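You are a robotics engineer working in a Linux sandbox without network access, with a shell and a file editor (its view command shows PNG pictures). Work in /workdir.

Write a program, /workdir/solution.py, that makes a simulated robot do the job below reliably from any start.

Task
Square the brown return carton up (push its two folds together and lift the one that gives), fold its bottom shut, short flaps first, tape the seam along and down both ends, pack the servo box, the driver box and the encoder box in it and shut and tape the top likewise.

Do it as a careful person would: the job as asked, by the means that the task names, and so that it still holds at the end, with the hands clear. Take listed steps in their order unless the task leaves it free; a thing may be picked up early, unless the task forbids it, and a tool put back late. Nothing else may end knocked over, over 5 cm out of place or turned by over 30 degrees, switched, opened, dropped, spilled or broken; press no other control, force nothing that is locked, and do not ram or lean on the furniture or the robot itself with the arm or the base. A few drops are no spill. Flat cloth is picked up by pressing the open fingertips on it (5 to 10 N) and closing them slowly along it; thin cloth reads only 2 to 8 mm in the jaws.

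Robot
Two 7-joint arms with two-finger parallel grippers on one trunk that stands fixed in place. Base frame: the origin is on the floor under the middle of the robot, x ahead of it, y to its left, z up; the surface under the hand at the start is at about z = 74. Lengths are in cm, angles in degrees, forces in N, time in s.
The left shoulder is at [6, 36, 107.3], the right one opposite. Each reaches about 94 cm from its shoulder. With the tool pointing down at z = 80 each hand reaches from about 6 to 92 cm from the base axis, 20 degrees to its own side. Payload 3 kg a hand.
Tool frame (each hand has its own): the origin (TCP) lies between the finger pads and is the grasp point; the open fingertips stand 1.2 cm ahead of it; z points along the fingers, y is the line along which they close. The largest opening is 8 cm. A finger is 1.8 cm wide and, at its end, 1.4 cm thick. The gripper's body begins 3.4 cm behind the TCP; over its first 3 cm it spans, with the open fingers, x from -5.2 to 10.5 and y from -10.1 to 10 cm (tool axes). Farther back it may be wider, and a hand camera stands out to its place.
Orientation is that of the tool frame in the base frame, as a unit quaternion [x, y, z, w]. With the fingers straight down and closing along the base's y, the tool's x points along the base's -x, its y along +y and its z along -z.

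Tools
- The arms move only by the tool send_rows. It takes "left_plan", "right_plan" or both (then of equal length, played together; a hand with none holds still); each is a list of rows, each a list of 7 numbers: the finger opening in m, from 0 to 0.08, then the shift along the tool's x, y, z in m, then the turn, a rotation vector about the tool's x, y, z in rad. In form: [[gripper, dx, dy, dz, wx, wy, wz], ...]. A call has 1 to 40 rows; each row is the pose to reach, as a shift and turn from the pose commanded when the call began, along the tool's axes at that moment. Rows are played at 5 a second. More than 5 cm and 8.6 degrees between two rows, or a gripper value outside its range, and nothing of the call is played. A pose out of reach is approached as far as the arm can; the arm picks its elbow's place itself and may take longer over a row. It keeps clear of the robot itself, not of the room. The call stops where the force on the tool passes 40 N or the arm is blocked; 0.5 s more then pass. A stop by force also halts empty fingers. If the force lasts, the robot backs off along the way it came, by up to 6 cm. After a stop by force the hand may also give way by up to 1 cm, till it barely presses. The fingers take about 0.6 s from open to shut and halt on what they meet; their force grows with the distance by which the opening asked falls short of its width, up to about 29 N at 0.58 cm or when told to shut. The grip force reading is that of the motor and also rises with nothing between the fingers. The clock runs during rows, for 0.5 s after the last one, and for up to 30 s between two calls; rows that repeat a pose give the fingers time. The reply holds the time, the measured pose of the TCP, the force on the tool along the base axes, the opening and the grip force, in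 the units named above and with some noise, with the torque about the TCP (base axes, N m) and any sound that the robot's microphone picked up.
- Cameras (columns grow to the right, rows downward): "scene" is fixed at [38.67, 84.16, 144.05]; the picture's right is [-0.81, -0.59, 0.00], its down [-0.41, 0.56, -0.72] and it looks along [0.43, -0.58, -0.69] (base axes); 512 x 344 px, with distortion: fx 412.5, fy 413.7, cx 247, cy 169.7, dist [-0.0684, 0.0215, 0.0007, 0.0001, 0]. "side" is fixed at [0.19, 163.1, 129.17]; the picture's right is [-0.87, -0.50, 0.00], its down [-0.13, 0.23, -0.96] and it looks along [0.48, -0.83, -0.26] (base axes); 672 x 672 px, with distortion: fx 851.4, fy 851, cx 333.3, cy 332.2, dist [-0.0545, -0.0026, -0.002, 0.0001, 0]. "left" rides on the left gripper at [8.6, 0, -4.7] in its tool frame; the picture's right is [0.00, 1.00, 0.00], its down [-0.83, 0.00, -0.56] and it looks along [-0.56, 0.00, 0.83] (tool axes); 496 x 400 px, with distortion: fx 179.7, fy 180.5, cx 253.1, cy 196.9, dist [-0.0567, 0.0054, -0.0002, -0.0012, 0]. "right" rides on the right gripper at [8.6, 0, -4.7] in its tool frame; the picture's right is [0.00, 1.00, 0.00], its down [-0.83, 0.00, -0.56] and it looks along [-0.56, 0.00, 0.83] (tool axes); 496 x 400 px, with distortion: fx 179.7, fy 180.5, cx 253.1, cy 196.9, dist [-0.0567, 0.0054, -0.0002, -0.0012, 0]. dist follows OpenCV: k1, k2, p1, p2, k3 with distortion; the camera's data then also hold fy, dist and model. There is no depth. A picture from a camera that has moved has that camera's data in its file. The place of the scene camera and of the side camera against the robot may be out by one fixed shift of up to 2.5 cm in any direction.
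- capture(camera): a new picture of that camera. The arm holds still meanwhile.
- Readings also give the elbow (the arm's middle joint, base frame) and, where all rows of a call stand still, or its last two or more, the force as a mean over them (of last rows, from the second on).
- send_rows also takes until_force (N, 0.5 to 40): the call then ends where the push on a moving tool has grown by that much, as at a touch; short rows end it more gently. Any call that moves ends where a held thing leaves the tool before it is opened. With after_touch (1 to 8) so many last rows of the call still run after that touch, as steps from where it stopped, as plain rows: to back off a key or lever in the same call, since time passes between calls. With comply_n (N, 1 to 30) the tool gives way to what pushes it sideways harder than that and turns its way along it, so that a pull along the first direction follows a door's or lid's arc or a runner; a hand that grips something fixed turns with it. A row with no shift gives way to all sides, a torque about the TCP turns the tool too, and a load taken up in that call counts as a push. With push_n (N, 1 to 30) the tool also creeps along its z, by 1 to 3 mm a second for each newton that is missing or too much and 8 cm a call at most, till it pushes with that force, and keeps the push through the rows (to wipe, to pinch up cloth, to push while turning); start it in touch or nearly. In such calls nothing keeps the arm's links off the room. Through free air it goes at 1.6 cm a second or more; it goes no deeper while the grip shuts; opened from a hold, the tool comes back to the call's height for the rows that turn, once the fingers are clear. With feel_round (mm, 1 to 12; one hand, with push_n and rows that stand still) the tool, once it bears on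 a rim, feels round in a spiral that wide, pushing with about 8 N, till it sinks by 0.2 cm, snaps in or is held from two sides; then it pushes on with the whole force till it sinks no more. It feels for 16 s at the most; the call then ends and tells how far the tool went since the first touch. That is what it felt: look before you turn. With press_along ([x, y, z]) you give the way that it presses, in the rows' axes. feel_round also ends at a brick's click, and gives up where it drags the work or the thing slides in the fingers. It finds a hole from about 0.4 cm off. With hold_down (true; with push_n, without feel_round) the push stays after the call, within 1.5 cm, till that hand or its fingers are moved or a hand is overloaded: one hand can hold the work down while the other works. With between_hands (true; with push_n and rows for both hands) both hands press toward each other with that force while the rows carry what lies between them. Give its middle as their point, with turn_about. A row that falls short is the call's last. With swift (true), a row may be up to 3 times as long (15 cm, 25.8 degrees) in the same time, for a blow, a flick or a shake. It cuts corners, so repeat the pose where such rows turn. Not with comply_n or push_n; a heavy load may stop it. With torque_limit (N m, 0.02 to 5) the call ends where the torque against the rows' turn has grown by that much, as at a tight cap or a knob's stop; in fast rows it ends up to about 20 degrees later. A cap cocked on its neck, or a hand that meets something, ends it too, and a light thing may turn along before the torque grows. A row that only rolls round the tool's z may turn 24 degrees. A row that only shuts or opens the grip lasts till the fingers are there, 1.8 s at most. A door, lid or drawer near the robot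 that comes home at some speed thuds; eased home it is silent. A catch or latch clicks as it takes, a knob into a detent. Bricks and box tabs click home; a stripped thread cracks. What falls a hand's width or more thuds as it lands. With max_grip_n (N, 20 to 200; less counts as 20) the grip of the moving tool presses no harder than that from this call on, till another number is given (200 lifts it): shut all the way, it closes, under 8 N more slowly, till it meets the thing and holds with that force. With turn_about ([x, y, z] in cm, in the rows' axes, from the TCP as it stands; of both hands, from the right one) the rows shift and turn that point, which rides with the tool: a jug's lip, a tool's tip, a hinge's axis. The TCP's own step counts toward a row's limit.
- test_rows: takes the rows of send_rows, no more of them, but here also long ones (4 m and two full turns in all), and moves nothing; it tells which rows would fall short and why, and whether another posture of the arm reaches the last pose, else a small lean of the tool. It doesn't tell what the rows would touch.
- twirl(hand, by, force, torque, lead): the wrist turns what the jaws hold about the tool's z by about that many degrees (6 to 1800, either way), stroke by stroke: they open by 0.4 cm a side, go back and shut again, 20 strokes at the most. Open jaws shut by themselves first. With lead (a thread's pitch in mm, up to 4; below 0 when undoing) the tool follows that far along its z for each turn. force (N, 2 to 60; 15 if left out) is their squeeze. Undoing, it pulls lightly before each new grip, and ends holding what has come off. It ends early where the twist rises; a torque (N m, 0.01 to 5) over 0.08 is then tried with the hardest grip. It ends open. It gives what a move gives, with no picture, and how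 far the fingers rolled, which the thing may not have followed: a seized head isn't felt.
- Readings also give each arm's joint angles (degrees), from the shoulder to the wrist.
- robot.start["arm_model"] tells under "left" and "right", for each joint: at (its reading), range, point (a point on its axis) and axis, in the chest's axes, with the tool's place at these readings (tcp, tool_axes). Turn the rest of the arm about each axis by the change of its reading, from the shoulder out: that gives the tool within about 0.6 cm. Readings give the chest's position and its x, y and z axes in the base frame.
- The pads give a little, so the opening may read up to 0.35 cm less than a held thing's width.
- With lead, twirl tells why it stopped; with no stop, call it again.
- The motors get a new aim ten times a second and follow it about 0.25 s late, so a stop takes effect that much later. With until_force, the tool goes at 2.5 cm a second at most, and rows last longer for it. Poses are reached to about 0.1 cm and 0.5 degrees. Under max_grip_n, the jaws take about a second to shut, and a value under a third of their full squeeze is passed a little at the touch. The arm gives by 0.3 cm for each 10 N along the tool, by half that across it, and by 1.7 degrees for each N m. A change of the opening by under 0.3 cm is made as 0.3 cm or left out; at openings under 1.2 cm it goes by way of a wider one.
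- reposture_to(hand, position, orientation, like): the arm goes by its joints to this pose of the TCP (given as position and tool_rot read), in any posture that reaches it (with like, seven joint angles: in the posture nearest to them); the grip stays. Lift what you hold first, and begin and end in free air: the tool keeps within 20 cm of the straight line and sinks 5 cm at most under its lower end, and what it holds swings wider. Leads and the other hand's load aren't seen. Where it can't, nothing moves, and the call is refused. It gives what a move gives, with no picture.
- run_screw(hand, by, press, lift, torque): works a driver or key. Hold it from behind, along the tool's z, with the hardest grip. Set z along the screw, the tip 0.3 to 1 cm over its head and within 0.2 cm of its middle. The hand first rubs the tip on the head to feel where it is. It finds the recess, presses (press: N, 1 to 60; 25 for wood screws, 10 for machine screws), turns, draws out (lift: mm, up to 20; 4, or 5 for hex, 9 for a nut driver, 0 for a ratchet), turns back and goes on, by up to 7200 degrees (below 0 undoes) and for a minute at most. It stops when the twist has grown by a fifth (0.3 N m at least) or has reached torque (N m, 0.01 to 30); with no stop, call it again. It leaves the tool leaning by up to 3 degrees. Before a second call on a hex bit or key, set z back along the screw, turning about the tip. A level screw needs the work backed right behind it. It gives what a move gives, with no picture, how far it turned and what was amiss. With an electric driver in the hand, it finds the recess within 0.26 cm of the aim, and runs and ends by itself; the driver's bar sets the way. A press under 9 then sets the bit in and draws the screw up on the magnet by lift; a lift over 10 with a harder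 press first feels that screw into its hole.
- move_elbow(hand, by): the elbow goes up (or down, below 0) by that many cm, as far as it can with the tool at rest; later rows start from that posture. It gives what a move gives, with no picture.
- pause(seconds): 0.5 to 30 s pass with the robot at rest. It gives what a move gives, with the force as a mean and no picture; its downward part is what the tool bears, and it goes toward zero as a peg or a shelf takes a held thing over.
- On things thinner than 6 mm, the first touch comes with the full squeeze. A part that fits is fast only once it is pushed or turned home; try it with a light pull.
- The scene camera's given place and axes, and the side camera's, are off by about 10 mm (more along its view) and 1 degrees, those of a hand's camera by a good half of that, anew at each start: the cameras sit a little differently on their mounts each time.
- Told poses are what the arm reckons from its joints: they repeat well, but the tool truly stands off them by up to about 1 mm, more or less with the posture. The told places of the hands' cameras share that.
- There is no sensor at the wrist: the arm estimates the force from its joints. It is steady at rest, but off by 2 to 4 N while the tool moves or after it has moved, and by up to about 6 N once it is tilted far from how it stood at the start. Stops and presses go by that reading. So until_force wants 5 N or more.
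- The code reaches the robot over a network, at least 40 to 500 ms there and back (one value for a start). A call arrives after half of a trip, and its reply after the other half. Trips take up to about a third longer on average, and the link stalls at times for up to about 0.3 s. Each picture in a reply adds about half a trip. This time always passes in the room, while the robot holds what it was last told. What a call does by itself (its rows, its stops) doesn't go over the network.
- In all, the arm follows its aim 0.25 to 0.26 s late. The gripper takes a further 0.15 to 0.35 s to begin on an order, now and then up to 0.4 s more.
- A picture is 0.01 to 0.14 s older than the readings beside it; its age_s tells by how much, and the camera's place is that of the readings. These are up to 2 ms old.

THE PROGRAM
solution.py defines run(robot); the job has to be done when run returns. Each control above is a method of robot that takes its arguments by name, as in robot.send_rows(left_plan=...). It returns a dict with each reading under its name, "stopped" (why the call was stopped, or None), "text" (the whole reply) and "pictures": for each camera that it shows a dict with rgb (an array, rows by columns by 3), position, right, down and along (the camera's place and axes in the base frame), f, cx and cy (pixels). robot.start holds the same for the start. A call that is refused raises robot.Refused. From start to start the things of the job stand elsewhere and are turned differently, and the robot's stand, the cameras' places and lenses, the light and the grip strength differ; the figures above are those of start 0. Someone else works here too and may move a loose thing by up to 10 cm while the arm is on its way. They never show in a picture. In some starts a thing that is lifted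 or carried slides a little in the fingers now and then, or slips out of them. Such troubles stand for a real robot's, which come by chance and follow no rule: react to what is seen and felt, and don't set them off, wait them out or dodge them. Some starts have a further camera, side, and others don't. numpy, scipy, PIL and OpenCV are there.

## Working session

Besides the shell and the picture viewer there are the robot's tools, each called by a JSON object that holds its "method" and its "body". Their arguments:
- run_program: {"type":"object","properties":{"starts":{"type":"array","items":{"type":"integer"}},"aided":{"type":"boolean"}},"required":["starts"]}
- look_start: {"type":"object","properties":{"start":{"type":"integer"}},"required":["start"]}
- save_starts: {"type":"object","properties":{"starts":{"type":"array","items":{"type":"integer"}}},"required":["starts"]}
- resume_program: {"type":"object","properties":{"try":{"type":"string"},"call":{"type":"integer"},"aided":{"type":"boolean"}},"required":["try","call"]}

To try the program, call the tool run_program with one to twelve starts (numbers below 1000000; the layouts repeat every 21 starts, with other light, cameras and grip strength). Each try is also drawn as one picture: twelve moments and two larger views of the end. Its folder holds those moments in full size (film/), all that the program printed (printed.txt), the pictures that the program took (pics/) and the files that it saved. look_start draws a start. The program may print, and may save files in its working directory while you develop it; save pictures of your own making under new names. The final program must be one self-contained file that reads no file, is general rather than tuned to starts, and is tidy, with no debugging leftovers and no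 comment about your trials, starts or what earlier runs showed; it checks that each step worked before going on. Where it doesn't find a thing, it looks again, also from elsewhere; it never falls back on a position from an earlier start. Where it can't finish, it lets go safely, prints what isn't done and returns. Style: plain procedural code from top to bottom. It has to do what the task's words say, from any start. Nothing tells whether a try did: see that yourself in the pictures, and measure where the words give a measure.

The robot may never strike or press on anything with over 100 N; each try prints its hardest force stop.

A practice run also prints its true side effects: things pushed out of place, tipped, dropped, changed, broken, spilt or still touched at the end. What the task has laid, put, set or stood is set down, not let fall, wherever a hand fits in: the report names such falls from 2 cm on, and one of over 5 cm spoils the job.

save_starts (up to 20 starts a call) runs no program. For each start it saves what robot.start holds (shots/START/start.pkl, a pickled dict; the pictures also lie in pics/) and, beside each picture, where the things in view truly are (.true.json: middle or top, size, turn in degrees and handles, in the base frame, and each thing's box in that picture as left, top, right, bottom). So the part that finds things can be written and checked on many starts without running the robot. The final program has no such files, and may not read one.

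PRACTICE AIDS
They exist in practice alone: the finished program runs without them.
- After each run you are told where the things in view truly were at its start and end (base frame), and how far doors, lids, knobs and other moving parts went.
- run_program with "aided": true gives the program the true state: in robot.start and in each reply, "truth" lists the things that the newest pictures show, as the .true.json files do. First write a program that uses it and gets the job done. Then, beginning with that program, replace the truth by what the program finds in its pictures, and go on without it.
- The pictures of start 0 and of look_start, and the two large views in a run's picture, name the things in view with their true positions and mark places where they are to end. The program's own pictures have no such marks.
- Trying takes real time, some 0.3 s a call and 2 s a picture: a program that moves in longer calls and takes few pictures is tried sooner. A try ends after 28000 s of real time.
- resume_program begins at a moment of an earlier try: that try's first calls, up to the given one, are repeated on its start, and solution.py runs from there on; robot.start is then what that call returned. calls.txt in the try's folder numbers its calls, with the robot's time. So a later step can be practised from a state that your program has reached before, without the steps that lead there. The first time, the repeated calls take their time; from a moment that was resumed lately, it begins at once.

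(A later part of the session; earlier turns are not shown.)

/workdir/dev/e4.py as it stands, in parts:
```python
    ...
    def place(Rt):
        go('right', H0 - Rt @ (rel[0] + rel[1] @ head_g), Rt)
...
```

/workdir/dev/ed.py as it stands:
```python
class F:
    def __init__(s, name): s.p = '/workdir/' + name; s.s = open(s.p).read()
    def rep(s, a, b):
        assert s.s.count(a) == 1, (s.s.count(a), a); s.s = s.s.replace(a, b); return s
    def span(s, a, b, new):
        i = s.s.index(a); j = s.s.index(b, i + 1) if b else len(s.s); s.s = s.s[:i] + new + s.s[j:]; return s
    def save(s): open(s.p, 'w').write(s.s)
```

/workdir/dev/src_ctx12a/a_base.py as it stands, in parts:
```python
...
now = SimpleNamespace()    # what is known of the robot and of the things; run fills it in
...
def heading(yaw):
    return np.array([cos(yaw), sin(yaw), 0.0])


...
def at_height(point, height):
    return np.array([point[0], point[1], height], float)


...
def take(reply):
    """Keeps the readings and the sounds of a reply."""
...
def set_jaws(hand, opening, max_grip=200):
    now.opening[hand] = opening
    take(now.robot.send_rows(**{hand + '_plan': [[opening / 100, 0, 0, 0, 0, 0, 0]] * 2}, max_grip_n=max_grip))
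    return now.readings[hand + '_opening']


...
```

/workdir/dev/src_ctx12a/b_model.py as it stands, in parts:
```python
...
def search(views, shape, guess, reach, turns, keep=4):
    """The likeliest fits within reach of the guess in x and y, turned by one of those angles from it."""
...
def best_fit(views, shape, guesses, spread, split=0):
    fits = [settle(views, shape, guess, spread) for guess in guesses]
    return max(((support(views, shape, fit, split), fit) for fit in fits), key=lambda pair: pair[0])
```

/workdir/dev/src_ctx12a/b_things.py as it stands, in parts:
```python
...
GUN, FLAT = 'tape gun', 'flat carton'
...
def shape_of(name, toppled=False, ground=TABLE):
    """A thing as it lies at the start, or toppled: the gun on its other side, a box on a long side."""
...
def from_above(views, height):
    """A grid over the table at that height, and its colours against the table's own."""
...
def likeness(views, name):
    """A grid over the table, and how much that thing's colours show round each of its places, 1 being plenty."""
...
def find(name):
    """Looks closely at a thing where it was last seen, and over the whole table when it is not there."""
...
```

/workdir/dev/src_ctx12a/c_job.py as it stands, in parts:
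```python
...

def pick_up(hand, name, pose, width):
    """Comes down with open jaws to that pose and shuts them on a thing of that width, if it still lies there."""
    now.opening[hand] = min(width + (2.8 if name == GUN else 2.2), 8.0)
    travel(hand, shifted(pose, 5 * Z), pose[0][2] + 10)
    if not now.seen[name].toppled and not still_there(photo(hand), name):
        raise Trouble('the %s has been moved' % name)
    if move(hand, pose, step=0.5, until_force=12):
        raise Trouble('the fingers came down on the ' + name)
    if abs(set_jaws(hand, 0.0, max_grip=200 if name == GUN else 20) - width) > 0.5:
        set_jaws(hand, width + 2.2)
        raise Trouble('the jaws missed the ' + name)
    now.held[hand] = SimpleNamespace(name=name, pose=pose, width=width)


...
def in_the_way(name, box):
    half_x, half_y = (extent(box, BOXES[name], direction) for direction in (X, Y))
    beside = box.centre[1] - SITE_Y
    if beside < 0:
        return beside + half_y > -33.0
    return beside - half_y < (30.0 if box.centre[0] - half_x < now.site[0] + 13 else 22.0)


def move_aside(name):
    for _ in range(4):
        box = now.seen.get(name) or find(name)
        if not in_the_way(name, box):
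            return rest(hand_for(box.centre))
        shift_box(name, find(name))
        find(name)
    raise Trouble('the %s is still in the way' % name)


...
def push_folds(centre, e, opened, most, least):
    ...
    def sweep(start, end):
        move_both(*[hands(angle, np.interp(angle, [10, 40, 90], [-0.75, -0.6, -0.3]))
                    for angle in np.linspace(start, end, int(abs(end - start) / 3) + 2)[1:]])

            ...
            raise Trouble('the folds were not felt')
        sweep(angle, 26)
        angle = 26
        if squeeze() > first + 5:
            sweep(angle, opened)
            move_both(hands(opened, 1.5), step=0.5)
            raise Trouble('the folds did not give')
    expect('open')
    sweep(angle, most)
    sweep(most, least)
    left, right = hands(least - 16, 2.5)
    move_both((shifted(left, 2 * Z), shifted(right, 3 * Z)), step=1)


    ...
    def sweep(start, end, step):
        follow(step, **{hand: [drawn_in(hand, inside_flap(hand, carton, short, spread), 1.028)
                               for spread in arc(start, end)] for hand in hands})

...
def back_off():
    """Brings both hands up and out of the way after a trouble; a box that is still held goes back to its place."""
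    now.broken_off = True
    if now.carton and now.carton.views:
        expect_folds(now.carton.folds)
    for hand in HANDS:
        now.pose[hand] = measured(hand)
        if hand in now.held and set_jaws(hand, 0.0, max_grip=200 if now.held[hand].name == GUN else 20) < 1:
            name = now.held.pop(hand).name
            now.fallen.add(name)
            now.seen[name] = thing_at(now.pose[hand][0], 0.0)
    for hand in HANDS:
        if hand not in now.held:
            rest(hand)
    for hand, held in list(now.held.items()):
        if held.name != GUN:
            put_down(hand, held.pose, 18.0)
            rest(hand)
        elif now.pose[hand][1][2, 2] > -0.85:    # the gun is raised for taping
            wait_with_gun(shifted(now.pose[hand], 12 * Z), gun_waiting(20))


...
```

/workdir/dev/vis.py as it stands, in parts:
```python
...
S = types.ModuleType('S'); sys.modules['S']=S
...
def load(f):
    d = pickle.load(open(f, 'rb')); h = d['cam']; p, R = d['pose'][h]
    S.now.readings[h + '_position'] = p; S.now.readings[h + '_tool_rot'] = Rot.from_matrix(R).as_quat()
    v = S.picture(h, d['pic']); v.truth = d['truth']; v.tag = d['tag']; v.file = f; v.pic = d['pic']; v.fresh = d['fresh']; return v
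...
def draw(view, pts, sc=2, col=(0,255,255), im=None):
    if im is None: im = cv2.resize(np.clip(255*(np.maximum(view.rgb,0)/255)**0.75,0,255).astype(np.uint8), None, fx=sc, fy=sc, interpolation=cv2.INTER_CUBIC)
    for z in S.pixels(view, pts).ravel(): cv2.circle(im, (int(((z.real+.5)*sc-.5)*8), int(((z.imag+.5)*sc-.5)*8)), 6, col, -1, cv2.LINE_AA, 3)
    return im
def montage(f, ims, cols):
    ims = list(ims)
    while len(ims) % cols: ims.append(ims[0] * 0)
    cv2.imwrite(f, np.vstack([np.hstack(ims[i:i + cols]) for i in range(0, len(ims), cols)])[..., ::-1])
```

```bash
cd /workdir; cat dev/vis.py; ls runs/093_start178/ | grep -i "encoder" | head -40
```

```text
import types, glob, pickle, time, sys, numpy as np, cv2, os
from scipy.spatial.transform import Rotation as Rot
S = types.ModuleType('S'); sys.modules['S']=S
exec(compile(''.join(open(f).read() for f in sorted(glob.glob('/workdir/src/*.py'))),'/workdir/view/all.py','exec'), S.__dict__)
open('/workdir/view/all.py','w').write(''.join(open(f).read() for f in sorted(glob.glob('/workdir/src/*.py'))))
np.set_printoptions(precision=2, suppress=True, linewidth=170)
vars(S.now).update(readings={}, heard=[], held={}, seen={}, edge=None, site=None, carton=None, broken_off=False, taped=set(), bare={}, packed={}, gun_home=None, fallen=set(), pose={}, opening={}, mount=dict(left=np.zeros(6), right=np.zeros(6)))
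def load(f):
    d = pickle.load(open(f, 'rb')); h = d['cam']; p, R = d['pose'][h]
    S.now.readings[h + '_position'] = p; S.now.readings[h + '_tool_rot'] = Rot.from_matrix(R).as_quat()
    v = S.picture(h, d['pic']); v.truth = d['truth']; v.tag = d['tag']; v.file = f; v.pic = d['pic']; v.fresh = d['fresh']; return v
def looks(run, pat='*'): return [load(f) for f in sorted(glob.glob('%s/look_*_%s.pkl' % (run, pat)))]
def calib(run):
    c = '/workdir/dev/mounts.pkl'; M = pickle.load(open(c, 'rb')) if os.path.exists(c) else {}
    k = run.split('start')[-1]
    if k not in M:
        for h in S.HANDS: S.calibrate(looks(run, 'survey_' + h)[:6])
        M[k] = dict(S.now.mount); pickle.dump(M, open(c, 'wb'))
    S.now.mount.update(M[k])
def draw(view, pts, sc=2, col=(0,255,255), im=None):
    if im is None: im = cv2.resize(np.clip(255*(np.maximum(view.rgb,0)/255)**0.75,0,255).astype(np.uint8), None, fx=sc, fy=sc, interpolation=cv2.INTER_CUBIC)
    for z in S.pixels(view, pts).ravel(): cv2.circle(im, (int(((z.real+.5)*sc-.5)*8), int(((z.imag+.5)*sc-.5)*8)), 6, col, -1, cv2.LINE_AA, 3)
    return im
def montage(f, ims, cols):
    ims = list(ims)
    while len(ims) % cols: ims.append(ims[0] * 0)
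    cv2.imwrite(f, np.vstack([np.hstack(ims[i:i + cols]) for i in range(0, len(ims), cols)])[..., ::-1])
look_089_encoder_right.pkl
look_090_encoder_right.pkl
look_115_encoder_right.pkl
look_116_encoder_right.pkl
look_117_encoder_right.pkl
look_118_encoder_right.pkl
look_121_encoder_right.pkl
look_122_encoder_right.pkl
look_135_encoder_right.pkl
look_136_encoder_right.pkl
look_161_encoder_right.pkl
look_162_encoder_right.pkl
look_177_encoder_right.pkl
look_178_encoder_right.pkl
look_191_encoder_right.pkl
look_192_encoder_right.pkl
```

```bash
cd /workdir; cat > dev/t1.py <<'E'
exec(open('dev/vis.py').read())
run='runs/093_start178'
d=pickle.load(open(run+'/look_089_encoder_right.pkl','rb')); S.now.mount.update(d['mount']); S.now.edge=d['edge']; S.now.site=np.array([d['edge']+9.5,18,0])
ims=[]
for a,b in ((89,90),(115,116),(117,118),(135,136),(191,192)):
    vs=[load(run+'/look_%03d_encoder_right.pkl'%k) for k in (a,b)]
    name='encoder box'; tr=vs[0].truth[name]; place=S.at_height(tr['centre'],74+3.4)
    grid,col=S.likeness(vs,name)
    shape=S.shape_of(name)
    g=S.search(vs,shape,np.r_[place[:2],0.0],3.0,np.arange(0,360,10))
    sc,fit=S.best_fit(vs,shape,g,[2,2,10])
    hue=col[np.linalg.norm(grid[...,:2]-fit[:2],axis=2)<2].max(initial=0)
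    print(a,sc,fit,hue,tr['centre'],tr['yaw'])
    gr,c=S.from_above(vs,3.4); i=np.linalg.norm(gr[...,:2]-fit[:2],axis=2)<1.0; print('   lid colour',c[i].mean(0))
    if a in (89,191): ims+=[draw(v,np.array([place]),1) for v in vs]
montage('view/a.png',ims,2)
E
python3 dev/t1.py
```

```text
89 0.882632619704661 [ 81.57 -20.98 313.1 ] 0.03742722185736347 [81.4, -21.1, 75.7] -47.0
   lid colour [-0.15  0.02  0.02]
115 0.8648659223112739 [ 81.55 -20.97 313.04] 0.025589864203233167 [81.4, -21.1, 75.7] -47.0
   lid colour [-0.17  0.02  0.03]
117 0.8900483724654227 [ 81.53 -20.99 313.07] 0.6318830124900856 [81.4, -21.1, 75.7] -47.0
   lid colour [-0.58  0.06  0.07]
135 0.8674517810542114 [ 81.54 -20.99 313.14] 0.03988219783128042 [81.4, -21.1, 75.7] -47.0
   lid colour [-0.18  0.02  0.03]
191 0.8676946764855168 [ 81.55 -20.98 313.19] 0.09157497399591039 [81.4, -21.1, 75.7] -47.0
   lid colour [-0.15  0.02  0.02]
```

View /workdir/view/a.png

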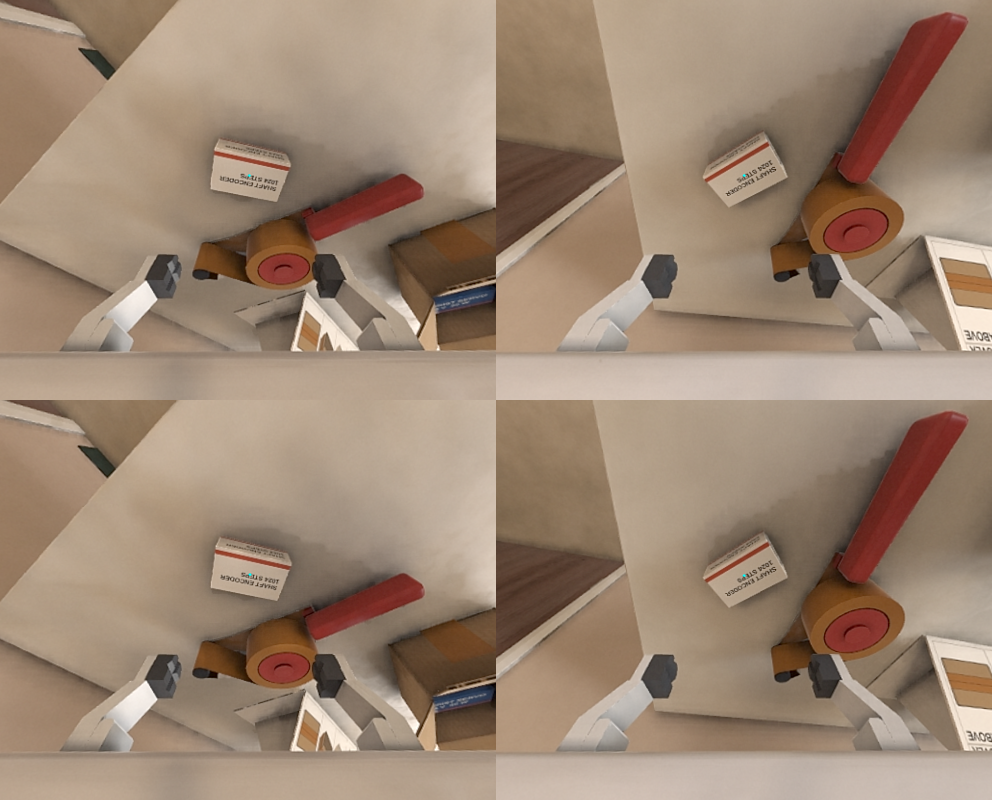

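```bash
cd /workdir; cat > dev/t2.py <<'E'
exec(open('dev/vis.py').read())
from scipy.ndimage import maximum_filter
def blurred(image, radius): return cv2.GaussianBlur(image, (0, 0), 2 * radius, borderType=cv2.BORDER_CONSTANT)
def both(vs):
    grid, colours = S.from_above(vs, 3.4)
    red, yellow = colours[..., 1], colours[..., 2]
    ground = cv2.morphologyEx(red, cv2.MORPH_OPEN, np.ones((5, 5)))
    white = maximum_filter(np.hypot(ground, yellow), 5) < 0.22
    old = 20 * blurred(np.clip(red - ground - 0.04, 0, 0.2) * white, 1.5)
    g2 = cv2.morphologyEx(colours[..., 1:], cv2.MORPH_OPEN, np.ones((5, 5)))
    white = maximum_filter(np.linalg.norm(g2, axis=2), 5) < 0.22
    new = 20 * blurred(np.clip(red - g2[..., 0] - 0.04, 0, 0.2) * white, 1.5)
    return grid, old, new, yellow
def rank(grid, col, c):
    near = np.linalg.norm(grid[..., :2] - c[:2], axis=2)
    peaks = (col == maximum_filter(col, 11)) & (col > 0.04)
    order = near[peaks][np.argsort(-col[peaks])]
    r = [i for i, d in enumerate(order) if d < 3.5]
    return '%.2f/r%s/n%d' % (col[near < 2].max(), r[0] if r else '-', len(order))
for run in sorted(glob.glob('runs/093_*') + glob.glob('runs/091_*')):
    fs = sorted(glob.glob(run + '/look_*_encoder_*.pkl'))
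    d = pickle.load(open(fs[0], 'rb')); S.now.mount.update(d['mount']); S.now.edge = d['edge']
    out = []
    sv = [load(f) for f in sorted(glob.glob(run + '/look_*_survey_*.pkl'))[:12]]
    grid, old, new, y = both(sv); c = np.array(sv[-1].truth['encoder box']['centre'])
    out.append('survey %s %s' % (rank(grid, old, c), rank(grid, new, c)))
    for a, b in list(zip(fs[::2], fs[1::2]))[:3]:
        vs = [load(a), load(b)]; c = np.array(vs[1].truth['encoder box']['centre'])
        grid, old, new, y = both(vs)
        out.append('%s %s y%.2f' % (rank(grid, old, c)[:4], rank(grid, new, c)[:4], y[np.linalg.norm(grid[..., :2] - c[:2], axis=2) < 2.5].max()))
    print(run[5:], ' | '.join(out))
E
python3 dev/t2.py
```

```text
091_start156 survey 0.53/r0/n1 0.70/r0/n2 | 0.64 0.64 y0.16 | 0.56 0.56 y0.19 | 0.49 0.54 y0.18
091_start157 survey 0.53/r0/n2 0.53/r0/n2 | 0.50 0.58 y0.20
091_start158 survey 0.72/r0/n5 0.72/r0/n5 | 0.67 0.67 y0.16 | 0.81 0.81 y0.05 | 0.87 0.87 y0.04
091_start159 survey 0.60/r0/n3 0.60/r0/n3 | 0.63 0.63 y0.19
091_start160 survey 0.62/r0/n2 0.62/r0/n2 | 0.68 0.68 y0.20
091_start161 survey 0.58/r0/n2 0.58/r0/n2 | 0.61 0.61 y0.18
091_start162 survey 0.67/r0/n4 0.67/r0/n4 | 0.62 0.62 y0.14 | 0.80 0.80 y0.07 | 0.88 0.88 y0.06
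091_start163 survey 0.66/r0/n4 0.66/r0/n4 | 0.59 0.67 y0.21 | 0.50 0.50 y0.18
091_start164 survey 0.67/r0/n3 0.67/r0/n3 | 0.36 0.64 y0.24
091_start165 survey 0.69/r0/n4 0.69/r0/n4 | 0.69 0.69 y0.10 | 0.53 0.53 y0.13 | 0.53 0.53 y0.15
091_start166 survey 0.54/r0/n3 0.54/r0/n3 | 0.46 0.46 y0.15 | 0.50 0.50 y0.17 | 0.51 0.51 y0.17
091_start167 survey 0.66/r0/n2 0.66/r0/n2 | 0.64 0.64 y0.12 | 0.59 0.59 y0.11 | 0.55 0.55 y0.14
093_start168 survey 0.69/r0/n3 0.69/r0/n3 | 0.73 0.73 y0.12 | 0.81 0.81 y0.11 | 0.73 0.73 y0.07
093_start169 survey 0.64/r0/n5 0.64/r0/n5 | 0.58 0.65 y0.21
093_start170 survey 0.71/r0/n2 0.71/r0/n2 | 0.69 0.69 y0.16 | 0.52 0.52 y0.14 | 0.54 0.54 y0.14
093_start171 survey 0.63/r0/n1 0.63/r0/n1 | 0.17 0.60 y0.23
093_start172 survey 0.66/r0/n2 0.66/r0/n4 | 0.66 0.66 y0.11 | 0.70 0.70 y0.18 | 0.55 0.55 y0.13
093_start173 survey 0.44/r0/n2 0.44/r0/n2 | 0.54 0.54 y0.11 | 0.51 0.51 y0.09 | 0.51 0.51 y0.12
093_start174 survey 0.62/r0/n3 0.62/r0/n4 | 0.60 0.60 y0.17 | 0.27 0.72 y0.18 | 0.66 0.66 y0.17
093_start175 survey 0.62/r0/n2 0.62/r0/n2 | 0.66 0.66 y0.20 | 0.53 0.53 y0.11
093_start176 survey 0.54/r0/n3 0.54/r0/n3 | 0.52 0.59 y0.19
093_start177 survey 0.78/r0/n3 0.78/r0/n3 | 0.69 0.69 y0.04 | 0.55 0.55 y0.13 | 0.58 0.58 y0.13
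093_start178 survey 0.58/r0/n4 0.58/r0/n4 | 0.06 0.57 y0.26 | 0.03 0.59 y0.26 | 0.68 0.68 y0.19
093_start179 survey 0.68/r0/n2 0.68/r0/n2 | 0.65 0.65 y0.12 | 0.50 0.50 y0.16 | 0.50 0.50 y0.16
```

```bash
cd /workdir; cat > dev/e1.py <<'E'
exec(open('dev/ed.py').read())
F('src/b_things.py').rep("""        ground = cv2.morphologyEx(red, cv2.MORPH_OPEN, np.ones((5, 5)))
        white = maximum_filter(np.hypot(ground, yellow), 5) < 0.22
        score = 20 * blurred(np.clip(red - ground - 0.04, 0, 0.2) * white, 1.5)
""", """        ground = cv2.morphologyEx(colours[..., 1:], cv2.MORPH_OPEN, np.ones((5, 5)))
        white = maximum_filter(np.linalg.norm(ground, axis=2), 5) < 0.22
        score = 20 * blurred(np.clip(red - ground[..., 0] - 0.04, 0, 0.2) * white, 1.5)
""").save()
F('src/c_job.py').rep("""        if hand in now.held and set_jaws(hand, 0.0, max_grip=200 if now.held[hand].name == GUN else 20) < 1:
""", """        if hand in now.held and shut_jaws(hand, now.held[hand].name) < now.held[hand].width - 1:
""").rep("""    if abs(set_jaws(hand, 0.0, max_grip=200 if name == GUN else 20) - width) > 0.5:
""", """    if abs(shut_jaws(hand, name) - width) > 0.5:
""").rep("""def pick_up(hand, name, pose, width):
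""", """def shut_jaws(hand, name):
    \"\"\"Grips the gun hard and a box gently; tells the opening.\"\"\"
    return set_jaws(hand, 0.0, max_grip=200 if name == GUN else 20)


def pick_up(hand, name, pose, width):
""").rep("""        box = now.seen.get(name) or find(name)
        if not in_the_way(name, box):
""", """        box = now.seen[name] if name in now.seen and name not in now.fallen else find(name)
        if not in_the_way(name, box):
""").save()
E
python3 dev/e1.py; cat > dev/t3.py <<'E'
exec(open('dev/vis.py').read())
from scipy.ndimage import maximum_filter
import collections
res = collections.defaultdict(list)
TN = {S.GUN: 'red tape gun', S.FLAT: 'brown return carton'}
for run in sorted(glob.glob('runs/093_*') + glob.glob('runs/091_*') + glob.glob('runs/08[5-9]_*')):
    for name in S.TOPS:
        fs = sorted(glob.glob(run + '/look_*_%s_*.pkl' % name.split()[0]))
        for a, b in list(zip(fs[::2], fs[1::2])):
            d = pickle.load(open(b, 'rb')); tn = TN.get(name, name)
            if tn not in d['fresh']: continue
            S.now.mount.update(d['mount']); S.now.edge = d['edge']
            vs = [load(a), load(b)]; t = vs[1].truth[tn]; c = np.array(t['centre'])
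            if name == S.FLAT: c = c + 7 * S.heading(t['yaw'])
            grid, col = S.likeness(vs, name)
            res[name].append((round(float(col[np.linalg.norm(grid[..., :2] - c[:2], axis=2) < 2].max(initial=0)), 2), a[5:], t.get('tilt')))
for n, r in res.items():
    r.sort(key=lambda x: x[0]); print(n, len(r), 'median', r[len(r) // 2][0], r[:4])
E
timeout 550 python3 dev/t3.py
```

```text
tape gun 158 median 0.29 [(0.27, '091_start160/look_016_tape_right.pkl', 0), (0.27, '091_start160/look_032_tape_right.pkl', 0), (0.27, '091_start160/look_041_tape_right.pkl', 0), (0.27, '093_start172/look_108_tape_right.pkl', 0)]
servo box 54 median 0.33 [(0.3, '091_start156/look_058_servo_left.pkl', 0), (0.3, '093_start173/look_063_servo_left.pkl', 0), (0.31, '091_start162/look_058_servo_left.pkl', 0), (0.31, '091_start163/look_016_servo_left.pkl', 0)]
driver box 40 median 0.32 [(0.28, '093_start170/look_068_driver_left.pkl', 0), (0.28, '093_start171/look_073_driver_left.pkl', 0), (0.29, '091_start164/look_068_driver_left.pkl', 0), (0.29, '093_start168/look_070_driver_left.pkl', 0)]
encoder box 62 median 0.59 [(0.46, '091_start166/look_013_encoder_right.pkl', 0), (0.5, '091_start163/look_021_encoder_right.pkl', 0), (0.5, '091_start166/look_016_encoder_right.pkl', 0), (0.5, '093_start179/look_016_encoder_right.pkl', 0)]
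flat carton 51 median 0.84 [(0.8, '091_start161/look_025_flat_left.pkl', 0), (0.82, '091_start160/look_018_flat_left.pkl', 0), (0.83, '091_start156/look_023_flat_left.pkl', 0), (0.83, '091_start156/look_025_flat_left.pkl', 0)]
```

```bash
cd /workdir; for s in 168 169 172 173 176 179; do echo "== $s"; awk '/^####/{printf "[%s] ", $2} /^[0-9]/{ if (match($0,/lw=[0-9-]+/)) {v=substr($0,RSTART+3,RLENGTH-3); if (v!=last) printf "%s:%s ", $2, v; last=v} }' runs/093_start$s/log.txt | sed 's/:[0-9]*:/:/g' | cut -c1-900; echo; done
```

```text
== 168
rest_both:2 [1] [2] [3] [4] [5] push_folds:7 sweep:25 sweep:69 sweep:32 push_folds:25 push_folds:31 sweep:135 sweep:93 push_folds:80 [6] roll_over:84 roll_over:86 roll_over:89 roll_over:91 [7] fold_short_flaps:89 fold_short_flaps:88 fold_long_flaps_together:87 fold_long_flaps_together:88 [8] slide_carton:92 lift_off:89 press_on:88 [9] [10] [11] [12] [13] [14] [15] [16] [17] 

== 169
rest_both:2 [1] [2] [3] [4] [5] push_folds:7 sweep:26 sweep:70 sweep:31 push_folds:24 push_folds:30 sweep:135 sweep:94 push_folds:79 [6] roll_over:82 roll_over:85 roll_over:89 roll_over:90 roll_over:91 roll_over:90 [7] fold_short_flaps:89 fold_long_flaps_together:87 fold_long_flaps_together:88 [8] press_on:87 slide_carton:92 lift_off:88 roll:87 [9] [10] [11] [12] [13] [14] [15] [16] [17] 

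== 172
rest_both:2 [1] [2] [3] [4] [5] push_folds:7 sweep:26 sweep:70 sweep:32 push_folds:24 push_folds:31 sweep:135 sweep:98 push_folds:79 [6] roll_over:83 roll_over:84 roll_over:88 [7] fold_short_flaps:89 fold_short_flaps:88 fold_long_flaps_together:87 [8] slide_carton:92 lift_off:88 press_on:87 [9] [10] [11] [12] [13] [14] [15] [16] [17] 

== 173
rest_both:2 [1] [2] [3] [4] [5] push_folds:7 sweep:26 sweep:70 sweep:31 push_folds:25 push_folds:31 sweep:135 sweep:93 push_folds:80 [6] roll_over:81 roll_over:84 roll_over:86 roll_over:88 roll_over:89 roll_over:88 [7] fold_short_flaps:89 fold_short_flaps:88 fold_long_flaps_together:87 [8] slide_carton:93 lift_off:90 press_on:89 [9] [10] [11] [12] [13] [14] [15] [16] [17] 

== 176
rest_both:2 [1] [2] [3] [4] [5] push_folds:7 sweep:26 sweep:69 sweep:31 push_folds:24 push_folds:31 sweep:135 sweep:96 push_folds:79 [6] roll_over:84 roll_over:86 roll_over:90 [7] fold_short_flaps:89 fold_short_flaps:88 fold_long_flaps_together:87 [8] slide_carton:92 lift_off:88 [9] [10] [11] [12] [13] [14] [15] [16] [17] 

== 179
rest_both:2 [1] [2] [3] [4] [5] push_folds:7 sweep:26 sweep:71 sweep:32 push_folds:25 push_folds:31 sweep:135 sweep:96 push_folds:80 [6] roll_over:83 roll_over:85 roll_over:88 roll_over:87 [7] fold_short_flaps:90 fold_short_flaps:88 fold_long_flaps_together:87 [8] slide_carton:93 lift_off:88 press_on:87 [9] [10] [11] [12] [13] [14] [15] [16] [17] 
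```

```bash
cd /workdir; cat > dev/e2.py <<'E'
exec(open('dev/ed.py').read())
F('src/c_job.py').rep("""    sweep(angle, most)
    sweep(most, least)
""", """    sweep(angle, most)
    if most > 90:
        take(now.robot.pause(seconds=20))    # the creases set
    sweep(most, least)
""").save()
E
python3 dev/e2.py; dev/go 5 8 093_start172 5
```

```text
resume at call 66
```

{"method": "resume_program", "body": {"try": "093_start172", "call": 66, "aided": true}}

```text
start 172: the program ran to its end; ended at 584 s after 192 calls; force stops 0; side effects: none; picture: runs/094_start172/film.png
truly, at the start (base frame, cm): brown return carton middle [66.5, 30.1, 74.2], turned -84.0 degrees; servo box middle [68.6, 54.4, 76.1], turned 173.0 degrees; brown return carton inside top [62.6, 29.7, 81.3], turned -84.0 degrees; driver box middle [85.1, 47.5, 75.5], turned 121.0 degrees; encoder box middle [73.4, -17.2, 75.7], turned -152.0 degrees; red tape gun middle [75.8, -3.3, 76.9], turned -4.0 degrees; brown return carton left bottom flap middle [58.5, 32.3, 74.8], turned to 0.0 degrees (shut 90.0, open 0.0); brown return carton right bottom flap middle [60.4, 12.4, 74.4], turned to -0.0 degrees (shut 90.0, open 0.0); brown return carton back bottom flap middle [59.8, 15.4, 75.1], turned to 0.0 degrees (shut 90.0, open 0.0); brown return carton right wall middle [68.1, 13.1, 74.4], turned to 2.0 degrees (shut 90.0, open 0.0); brown return carton front bottom flap middle [58.4, 29.3, 74.2], turned to 0.0 degrees (shut 90.0, open 0.0); brown return carton back wall middle [67.9, 16.1, 75.1], turned to 178.0 degrees (shut 90.0, open 0.0); brown return carton left wall middle [66.2, 33.1, 74.8], turned to 2.0 degrees (shut 90.0, open 0.0); brown return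 carton right top flap middle [75.9, 13.9, 74.4], turned to -0.0 degrees (shut 90.0, open 0.0); brown return carton back top flap middle [76.0, 16.9, 75.1], turned to 0.0 degrees (shut 90.0, open 0.0); brown return carton left top flap middle [73.9, 33.8, 74.8], turned to 0.0 degrees (shut 90.0, open 0.0)
truly, at the end (base frame, cm): brown return carton middle [58.1, 18.0, 85.6], turned -79.0 degrees; servo box middle [68.6, 54.4, 76.1], turned 173.0 degrees; brown return carton inside top [65.2, 19.4, 89.6], turned -79.0 degrees; driver box middle [85.1, 47.5, 75.5], turned 121.0 degrees; encoder box middle [60.2, -18.4, 75.7], turned 180.0 degrees; brown return carton left bottom flap middle [63.9, 25.9, 89.7], turned to 91.7 degrees (shut 90.0, open 0.0); brown return carton left wall middle [63.3, 29.4, 85.6], turned to 90.0 degrees (shut 90.0, open 0.0); brown return carton front bottom flap middle [61.6, 18.7, 90.2], turned to 90.1 degrees (shut 90.0, open 0.0); brown return carton back bottom flap middle [68.7, 20.1, 90.2], turned to 90.2 degrees (shut 90.0, open 0.0); brown return carton left top flap middle [63.3, 29.4, 77.9], turned to -0.1 degrees (shut 90.0, open 0.0); brown return carton back wall middle [72.2, 20.8, 85.6], turned to 90.0 degrees (shut 90.0, open 0.0); brown return carton right bottom flap middle [66.4, 12.9, 89.5], turned to 94.9 degrees (shut 90.0, open 0.0); brown return carton front top flap middle [58.2, 18.0, 77.5], turned to 0.4 degrees (shut 90.0, open 0.0); brown return carton back top flap middle [71.9, 20.7, 77.5], turned to 5.1 degrees (shut 90.0, open 0.0); brown return carton right wall middle [67.1, 9.4, 85.6], turned to 90.0 degrees (shut 90.0, open 0.0); red tape gun middle [81.2, -7.6, 76.9], turned 0.0 degrees
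truly, parts that move: brown return carton left bottom flap turns from 90 (shut) to 0 (open) degrees: 0 at the start, 0 to 152.6 on the way, 91.7 at the end; brown return carton right bottom flap turns from 90 (shut) to 0 (open) degrees: -0 at the start, -0 to 157.9 on the way, 94.9 at the end; brown return carton back bottom flap turns from 90 (shut) to 0 (open) degrees: 0 at the start, 0 to 90.2 on the way, 90.2 at the end; brown return carton right wall turns from 90 (shut) to 0 (open) degrees: 2 at the start, 2 to 135 on the way, 90 at the end; brown return carton front bottom flap turns from 90 (shut) to 0 (open) degrees: 0 at the start, 0 to 90.1 on the way, 90.1 at the end; brown return carton back wall turns from 90 (shut) to 0 (open) degrees: 178 at the start, 45 to 178 on the way, 90 at the end; brown return carton left wall turns from 90 (shut) to 0 (open) degrees: 2 at the start, 2 to 135 on the way, 90 at the end; brown return carton right top flap turns from 90 (shut) to 0 (open) degrees: -0 at the start, -0 to -0 on the way, -0 at the end
While 8: 186 stopped in row 4 (right hand): the held thing left the tool; the comma
DONE
```

```bash
cd /workdir; dev/sm 094; grep -v survey runs/094_start172/log.txt | sed -n '22,62p' | cut -c1-170
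```

```text
094_start172 9 t=584 bot28 slide 0.8 slides 4 grip 37.3
  T@8 call 186: 8 186 stopped in row 4 (right hand): the held thing left the tool; the commanded pose is now the measu
  E@8   carton bottom [62.25 20.35] 110 sh-5 s0.28 [] err [-2.26 -0.77] -15.6 true [92, 95, 90, 90]
90 sweep:1148 L63.4,29.8,75.8 F-1,8,1 o4.00 R64.3,2.0,88.3 F0,-5,7 o4.00 | C63.4,18.3,74.6_y-89_t3 lw=71  
91 sweep:1148 L63.4,34.7,75.3 F-1,11,1 o4.00 R64.5,0.4,82.6 F1,-16,8 o4.00 | C63.3,23.4,74.3_y-89_t0 lw=32  
92 push_folds:1181 L63.2,38.7,77.4 F-0,0,0 o4.00 R64.2,-2.0,81.8 F0,0,-1 o4.00 | C63.3,23.8,74.2_y-88_t0 lw=24  
93 carton_views:745 L52.4,31.5,105.5 F0,1,1 R52.4,4.5,105.7 F-0,-0,-2 |   
   carton open [63.54 17.68] 92 sh-67 s0.67 [] err [0.02 0.25] -0.0
96 rest_both:251 L58.0,46.0,106.1 F-1,0,1 R58.0,-25.1,106.0 F1,1,0 |   
97 push_folds:1158 L62.9,37.0,80.3 F-0,-0,1 o4.00 R64.2,-1.7,85.9 F-0,-0,-0 o4.00 |   
98 feel_table:1132 L62.9,37.0,75.8 F-1,0,1 o4.00 |   
99 feel_table:1133 L62.9,37.0,75.3 F-1,1,1 o4.00 |   stopped in row 13 (left hand): the force on the tool changed by as much as was asked; the commanded pose now lies on 
100 feel_table:1135 L62.8,37.1,75.6 F-0,0,0 o4.00 |   
101 push_folds:1161 L62.9,36.5,75.3 F-1,2,3 o4.00 R64.2,-1.1,80.7 F0,-1,0 o4.00 |   
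102 push_folds:1164 L63.0,34.7,75.3 F-1,18,2 o4.00 R64.3,0.1,81.9 F0,-14,6 o4.00 | C63.3,23.4,74.2_y-88_t0 lw=30  
103 sweep:1148 L63.2,28.5,81.6 F1,10,-1 o4.03 q-51,52,47 R63.8,12.4,88.1 F1,-11,5 o4.00 | C63.5,17.7,78.0_y-88_t23 lw=135  
104 push_folds:1178 |   
105 sweep:1148 L63.1,29.5,75.9 F1,3,2 o4.00 q-32,44,33 R63.9,6.3,88.9 F0,-0,-1 o4.00 | C63.4,16.4,74.3_y-88_t1 lw=96  
106 push_folds:1181 L63.0,31.9,76.3 F1,1,2 o4.00 q-26,40,26 R64.1,0.1,92.4 F1,-1,-1 o4.00 | C63.4,16.3,74.2_y-88_t0 lw=92  
107 carton_views:745 L52.4,31.4,105.6 F1,1,1 q-30,-22,31 R52.4,4.5,105.6 F-0,0,-1 |   
   carton open [63.51 16.71] 93 sh1 s0.67 [] err [0.12 0.14] 0.9
#### 6 squaring the carton up t=236
110 roll_over:1214 L62.5,31.9,96.1 F1,4,4 o4.00 q-37,29,22 R64.1,1.6,96.1 F-1,-3,-2 o4.00 q1,35,21 |   
111 roll_over:1215 L62.6,30.9,84.1 F1,5,4 o4.00 R64.0,2.6,84.1 F2,-2,-1 o4.00 |   
112 roll_over:1216 L62.6,29.2,84.2 F2,4,4 o4.00 q-32,44,20 R63.9,4.3,84.1 F2,-3,-2 o4.00 q4,51,20 |   
113 roll_over:1219 L62.7,28.4,84.1 F2,7,5 o4.00 q-32,44,21 R63.9,5.0,84.1 F2,-6,-0 o4.00 q5,52,21 | C63.5,16.5,74.2_y-88_t0 lw=91  
114 roll_over:1219 L62.8,28.4,84.1 F2,11,5 o4.00 q-32,44,21 R64.0,5.0,84.1 F2,-10,0 o4.00 q5,52,21 | lw=90  
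115 roll_over:1224 L66.0,29.8,86.7 F1,9,5 o4.00 R66.1,6.3,86.7 F1,-9,-1 o4.00 q6,55,21 | C56.0,17.9,86.6_y-89_t90  
116 roll_over:1226 L66.0,29.7,85.9 F1,10,10 o4.00 R66.1,6.2,85.6 F1,-10,-0 o4.00 q6,56,20 | C56.0,17.9,85.7_y-89_t90 lw=89  
117 roll_over:1227 L65.9,32.2,85.7 F1,3,5 o4.00 R66.0,3.8,85.7 F1,-3,-0 o4.00 | C56.0,17.9,85.6_y-90_t90 lw=90  
118 roll_over:1228 L66.0,33.6,99.7 F1,3,4 o4.00 R66.0,2.4,99.6 F0,-2,-1 o4.00 q1,37,21 |   
119 carton_views:745 L52.3,31.6,110.3 F-0,1,2 q-21,-23,21 R52.3,4.4,110.3 F0,0,-1 q18,2,23 |   
   carton bottom [63.32 18.22] 91 sh-0 s0.55 [ 0 -2  2 -2] err [0.14 0.38] 0.6 true [0, 0, 0, 0]
#### 7 standing it bottom up t=265
122 fold_short_flaps:1301 L63.1,36.3,93.7 F-1,1,2 q-25,16,21 R63.5,0.1,93.7 F-0,-2,0 |   
123 fold_short_flaps:1302 L63.2,30.9,88.0 F-1,-5,2 R63.4,5.3,88.0 F-1,6,0 | C55.9,18.1,85.6_y-89_t90 lb=152 rb=156  
124 fold_short_flaps:1304 | C55.9,18.2,85.6_y-89_t90 lb=153 rb=158  
125 fold_short_flaps:1305 L63.2,30.5,92.3 F0,0,1 q-22,18,24 R63.5,5.9,92.2 F2,1,-0 | C56.0,18.1,85.6_y-89_t90 lb=92 rb=95  
126 fold_short_flaps:1306 L63.2,30.6,100.3 F0,1,1 q-23,10,24 R63.5,5.9,100.2 F0,-1,-2 |   
127 carton_views:745 L52.1,31.6,110.3 F1,2,2 q-22,-23,21 R52.4,4.6,110.4 F-1,0,-2 q20,2,21 |   
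   carton bottom [63.4  18.36] 90 sh0 s0.58 [115  84   3  -2] err [0.22 0.18] -0.8 true [92, 95, 0, 0]
130 fold_long_flaps_together:1321 L73.6,18.4,96.4 F-1,1,-1 q-7,36,28 R52.8,18.4,95.7 F-1,2,-2 |   
131 fold_long_flaps_together:1322 L68.5,18.4,95.2 F6,1,3 q-9,34,29 R58.3,18.5,94.8 F-8,1,-2 | C56.6,18.3,85.7_y-90_t90 bb=44 bt=2 fb=37 lw=89  
132 fold_long_flaps_together:1323 L66.9,18.5,92.3 F-0,-0,8 q-8,40,29 R60.1,18.6,92.3 F-1,3,6 | C56.8,18.3,85.6_y-90_t90 bb=82 fb=83  
```

```bash
cd /workdir; awk '/^178 /,/^2000 /' runs/094_start172/log.txt | grep -v survey | cut -c1-200 | head -70; echo; awk '/^580 /,/^612 /' runs/093_start178/log.txt | grep -v survey | cut -c1-190 | head -50
```

```text
178 roll:1512 R35.6,1.8,94.3 F1,-3,-6 o2.21 q-29,10,68 |   
179 roll:1512 L67.1,-1.5,91.8 F4,0,13 R36.2,1.6,90.4 F-4,-1,-6 o2.21 q-22,26,55 | C64.7,-9.6,85.6_y-9_t90 sw16.8,0.0 rip rip 
180 roll:1512 R36.2,1.6,87.4 F-3,-1,-5 o2.21 q-18,33,48 | sw16.9,0.0  
181 roll:1512 L66.9,-1.6,91.8 F-2,3,15 R41.1,1.5,109.8 F-0,-2,-6 o2.21 q-12,-30,49 | C64.5,-9.7,85.6_y-9_t90 sw16.5,0.1  
182 lift_off:1459 L66.9,-1.7,97.2 F-1,2,3 |   
183 rest:245 L58.0,46.1,105.9 F1,-1,-0 |   
184 roll:1512 R76.0,-5.7,114.8 F0,-1,-6 o2.21 q-16,27,41 | sw16.3,0.0 snap 
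185 wait_with_gun:1423 L58.0,46.0,106.0 F0,-0,1 q3,-2,-13 R83.0,-22.5,92.5 F1,0,-5 o2.21 q2,43,10 | sw16.7,0.1  
186 wait_with_gun:1425 L58.0,46.0,106.0 F0,-0,-0 q3,-2,-13 R83.0,-22.5,83.6 F-1,0,-2 o0.00 q2,52,9 | sw16.9,-0.8  stopped in row 4 (right hand): the held thing left the tool; the commanded pose is now
TROUBLE 8 186 stopped in row 4 (right hand): the held thing left the tool; the commanded pose is now the measured one
187 shut_jaws:821 |   
   grip right 27.3
188 rest:245 |   
189 rest:245 R58.0,-25.1,106.0 F0,-1,-0 |   
190 rest:245 |   
191 carton_views:751 L72.3,10.2,109.9 F1,1,2 |   
193 carton_views:751 L52.8,6.8,110.0 F0,0,1 |   
   carton bottom [65.71 -2.41] 170 sh-3 s0.64 [] err [0.09 0.2 ] -0.8 true [92, 95, 90, 90]
   carton bottom [65.71 -2.41] 170 sh-3 s0.64 [] err [0.09 0.2 ] -0.8 true [92, 95, 90, 90]
   carton bottom [65.71 -2.41] 170 sh-3 s0.64 [] err [0.09 0.2 ] -0.8 true [92, 95, 90, 90]
195 press_flaps:1454 L62.5,-1.9,97.0 F-0,2,1 |   
196 press_on:1443 L62.5,-1.9,91.8 F0,1,4 |   
197 press_on:1447 |   
198 press_on:1447 L62.5,-1.9,91.8 F-2,2,8 |   
199 press_on:1447 |   
200 press_on:1447 L62.5,-1.9,91.8 F-1,2,13 |   
201 press_on:1447 L62.5,-2.0,91.8 F-2,2,16 | ft=2  
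202 slide_carton:1485 L63.6,20.9,91.7 F5,-5,20 q-58,54,72 | C58.9,16.7,85.6_y-53_t90 bt=9  
203 lift_off:1459 L63.3,21.1,96.9 F1,0,2 q-62,50,78 | C58.7,16.9,85.6_y-54_t90 bt=8  
204 carton_views:745 L52.9,31.9,110.3 F-0,0,0 q-115,40,122 R51.9,4.9,110.5 F1,1,-2 q18,2,23 |   
   carton bottom [62.25 20.35] 110 sh-5 s0.28 [] err [-2.26 -0.77] -15.6 true [92, 95, 90, 90]
207 carton_views:745 L49.6,28.7,110.3 F0,1,0 q-123,40,134 R55.6,2.3,110.3 F-1,0,-1 q15,5,22 |   
   carton bottom [64.49 21.21] 126 sh-0 s0.66 [] err [-0.02  0.09] 0.5 true [92, 95, 90, 90]
210 press_flaps:1454 L59.7,27.7,97.2 F-1,3,2 q-82,32,84 |   
211 press_on:1443 L59.7,27.7,91.8 F2,1,8 q-70,33,71 |   
212 press_on:1447 |   
213 press_on:1447 L59.8,27.7,91.8 F1,2,13 q-70,33,71 |   
214 press_on:1447 L59.8,27.7,91.8 F0,2,19 q-70,33,70 |   
215 slide_carton:1485 L63.8,26.1,91.6 F4,2,12 q-64,53,72 | C59.5,17.9,85.4_y-71_t89 bt=4 ft=15  
216 lift_off:1459 L63.6,26.1,97.2 F2,2,2 q-68,51,79 | C59.2,17.9,85.6_y-71_t90 bt=5  
217 carton_views:745 L52.9,31.9,110.3 F-0,1,1 q-116,38,124 R51.9,4.9,110.3 F0,0,-0 q18,2,23 |   
   carton bottom [65.93 20.28] 109 sh-0 s0.63 [] err [-0.06  0.04] 0.2 true [92, 95, 90, 90]
220 press_flaps:1454 L63.2,27.9,97.1 F1,2,2 q-74,42,79 |   
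221 press_on:1443 L63.3,28.0,91.8 F-0,0,4 q-68,44,70 |   
222 press_on:1447 L63.4,28.0,91.7 F0,1,10 q-68,44,70 |   
223 press_on:1447 | C59.2,17.9,85.7_y-71_t90  
224 press_on:1447 L63.4,28.0,91.7 F2,-1,15 q-68,45,70 | C59.3,17.9,85.6_y-71_t90 bt=6  
225 press_on:1447 L63.4,28.0,91.7 F2,-1,19 q-68,45,70 |   
226 slide_carton:1485 L63.8,26.2,91.6 F3,3,17 q-64,52,72 | C58.3,18.1,85.5_y-79_t89 bt=3 ft=13  
227 lift_off:1459 L63.6,26.2,97.0 F0,1,3 q-68,49,78 | C58.1,18.0,85.6_y-79_t90 bt=5  
228 carton_views:745 L52.8,31.9,110.4 F0,0,2 q-118,37,125 |   
   carton bottom [65.15 19.51] 101 sh-0 s0.61 [] err [-0.    0.14] 0.5 true [92, 95, 90, 90]
231 rest:245 L58.1,46.0,106.0 F-1,-0,-0 q-119,7,110 |   
232 place_elbow:233 L58.0,46.0,106.0 F-0,0,0 R51.9,4.9,110.3 F-1,1,-1 q18,2,23 |   
233 look_down:661 R81.0,-25.3,96.3 F-1,-0,-1 | [red t_86.5,-21.2,76.9_y39_t0]  
235 look_down:661 R79.6,-23.0,96.2 F-1,0,-1 |   
   found tape gun [ 86.67 -21.04] 39 s0.89 err [0.17 0.16] 0.3
237 look_down:661 R83.3,-26.1,97.1 F0,0,-2 | bt=5  
239 look_down:661 R82.5,-21.8,96.5 F0,1,-0 |   
   found tape gun [ 86.64 -21.06] 39 s0.88 err [0.14 0.14] 0.2
241 pick_up:827 R84.4,-25.1,81.9 F0,-0,-1 o5.06 |   
243 pick_up:830 R84.4,-25.2,76.9 F-1,1,0 o5.06 |   
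244 shut_jaws:821 R84.4,-25.2,76.9 F0,2,-0 o2.21 | sw16.2,-0.1  
   grip right 37.2
245 take_gun:1050 R84.4,-25.2,79.4 F-0,0,-6 o2.21 | sw16.1,-0.1  
246 put_down:845 R77.0,-9.3,78.2 F-1,0,-4 o2.21 | bt=5 sw16.6,-0.1  
247 put_down:846 R76.9,-9.3,76.9 F0,0,-3 o2.21 |   
248 release:839 R76.9,-9.3,76.9 F-0,0,1 o4.42 | [red t_81.2,-7.6,76.9_y0_t0]  
249 put_down:848 R76.9,-9.3,84.9 F0,0,-1 o4.42 |   
250 look_down:661 R79.5,-12.4,96.2 F0,1,-0 |   

580 pick_up:827 R77.3,-9.5,76.9 F-2,2,3 o2.18 q48,63,-33 | sw16.5,-0.1  
   grip right 36.4
581 take_gun:1045 R77.2,-9.5,79.4 F1,2,-4 o2.18 q49,60,-34 | sw16.2,-0.1  
582 wait_with_gun:1416 L53.2,28.4,104.1 F-2,-0,1 q3,-16,3 R77.3,-9.5,83.4 F1,0,-6 o2.18 q50,56,-36 | sw16.8,-0.1  
583 place_elbow:233 L53.1,28.4,104.1 F-2,-1,1 q3,-16,3 R77.3,-9.5,83.5 F-0,2,-4 o2.18 q5,51,20 | sw16.9,-0.1  
584 wait_with_gun:1418 L53.1,28.4,104.2 F-2,-1,2 q3,-16,3 R83.0,-22.5,83.5 F0,2,-0 o0.00 q-13,57,29 | sw0.4,-3.0  stopped in row 6 (right hand): the held thing left the tool; the commanded p
TROUBLE 16 584 stopped in row 6 (right hand): the held thing left the tool; the commanded pose is now the measured one
585 back_off:1610 | sw16.6,-1.0  
   grip right 28.5
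586 rest:245 L58.0,46.0,106.0 F-2,-2,1 |   
587 rest:245 R58.0,-25.0,106.0 F1,2,-0 q-29,-3,41 | [red t_83.8,-18.5,76.9_y43_t0]  
588 place_elbow:233 L58.0,46.0,106.0 F-1,-1,1 R58.1,-25.0,106.0 F1,2,1 |   
589 carton_views:745 L53.3,28.5,104.2 F-1,-1,1 R52.1,1.6,104.1 F-1,2,-0 | fb=90  
   carton top [63.64 14.6 ] 87 sh-3 s0.63 [89 93 35 33] err [0.22 0.09] 0.5 true [88, 88, 33, 44]
   carton top [63.64 14.6 ] 87 sh-3 s0.63 [89 93 35 33] err [0.22 0.09] 0.5 true [88, 88, 33, 44]
   carton top [63.64 14.6 ] 87 sh-3 s0.63 [89 93 35 33] err [0.22 0.09] 0.5 true [88, 88, 33, 44]
592 look_down:661 R81.0,-25.4,96.2 F3,1,-1 |   
594 look_down:661 R79.7,-23.0,96.2 F1,1,-0 |   
   found tape gun [ 83.82 -18.32] 44 s0.90 err [0.02 0.18] 0.6
596 pick_up:822 R81.9,-22.7,81.8 F0,1,-1 o5.00 |   
598 pick_up:825 R81.9,-22.6,76.9 F0,1,0 o5.00 |   
599 pick_up:827 R81.9,-22.6,76.8 F-0,1,0 o2.18 | sw16.6,-0.1  
   grip right 36.1
600 take_gun:1045 R81.9,-22.6,79.4 F0,1,-6 o2.18 | sw16.8,-0.1  
601 wait_with_gun:1416 L53.4,28.5,104.1 F-0,-0,1 q3,-15,2 R81.9,-22.6,83.4 F1,2,-6 o2.18 q4,51,7 | sw17.1,-0.1  
602 wait_with_gun:1418 L53.4,28.5,104.1 F-0,-0,1 q3,-15,2 R82.9,-22.5,83.5 F-1,2,-6 o2.18 q11,52,-2 | sw16.2,-0.1  
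603 press_flaps:1447 L64.0,22.6,90.2 F0,-3,2 | sw16.9,-0.0  
604 press_on:1436 L64.0,22.8,85.3 F-1,-2,16 | bt=84 ft=82 lt=89 rt=90 sw16.8,-0.0  
605 slide_carton:1478 L58.1,-0.5,85.2 F-1,6,11 q92,48,-50 | C67.0,4.3,78.7_y-16_t90 bt=86 ft=85 lt=90 [servo_59.2,-0.5,76.8_y-105_t0] [drive_71.1,-3.8,76.2_y-105_t0] [encod_65.9,-2.3,76.2_y7
606 lift_off:1452 L57.9,-0.7,90.8 F0,0,0 q99,45,-60 | bt=45 ft=43 lt=88 rt=88 sw16.2,-0.1  
607 carton_views:751 L73.2,10.8,103.5 F-1,-2,1 q39,41,-34 |   
609 carton_views:751 L53.8,7.2,103.7 F1,-1,2 q86,-6,-55 | sw16.9,-0.1  
   carton top [65.39 -2.64] 164 sh-4 s0.67 [80 89 40 46] err [0.12 0.04] -0.2 true [88, 88, 43, 45]
611 press_flaps:1447 L57.9,-0.6,90.3 F1,0,2 q76,29,-36 |   
612 press_on:1436 L58.0,-0.7,85.4 F0,1,13 q67,34,-26 | bt=81 ft=82 lt=89 rb=90 rt=89  
```

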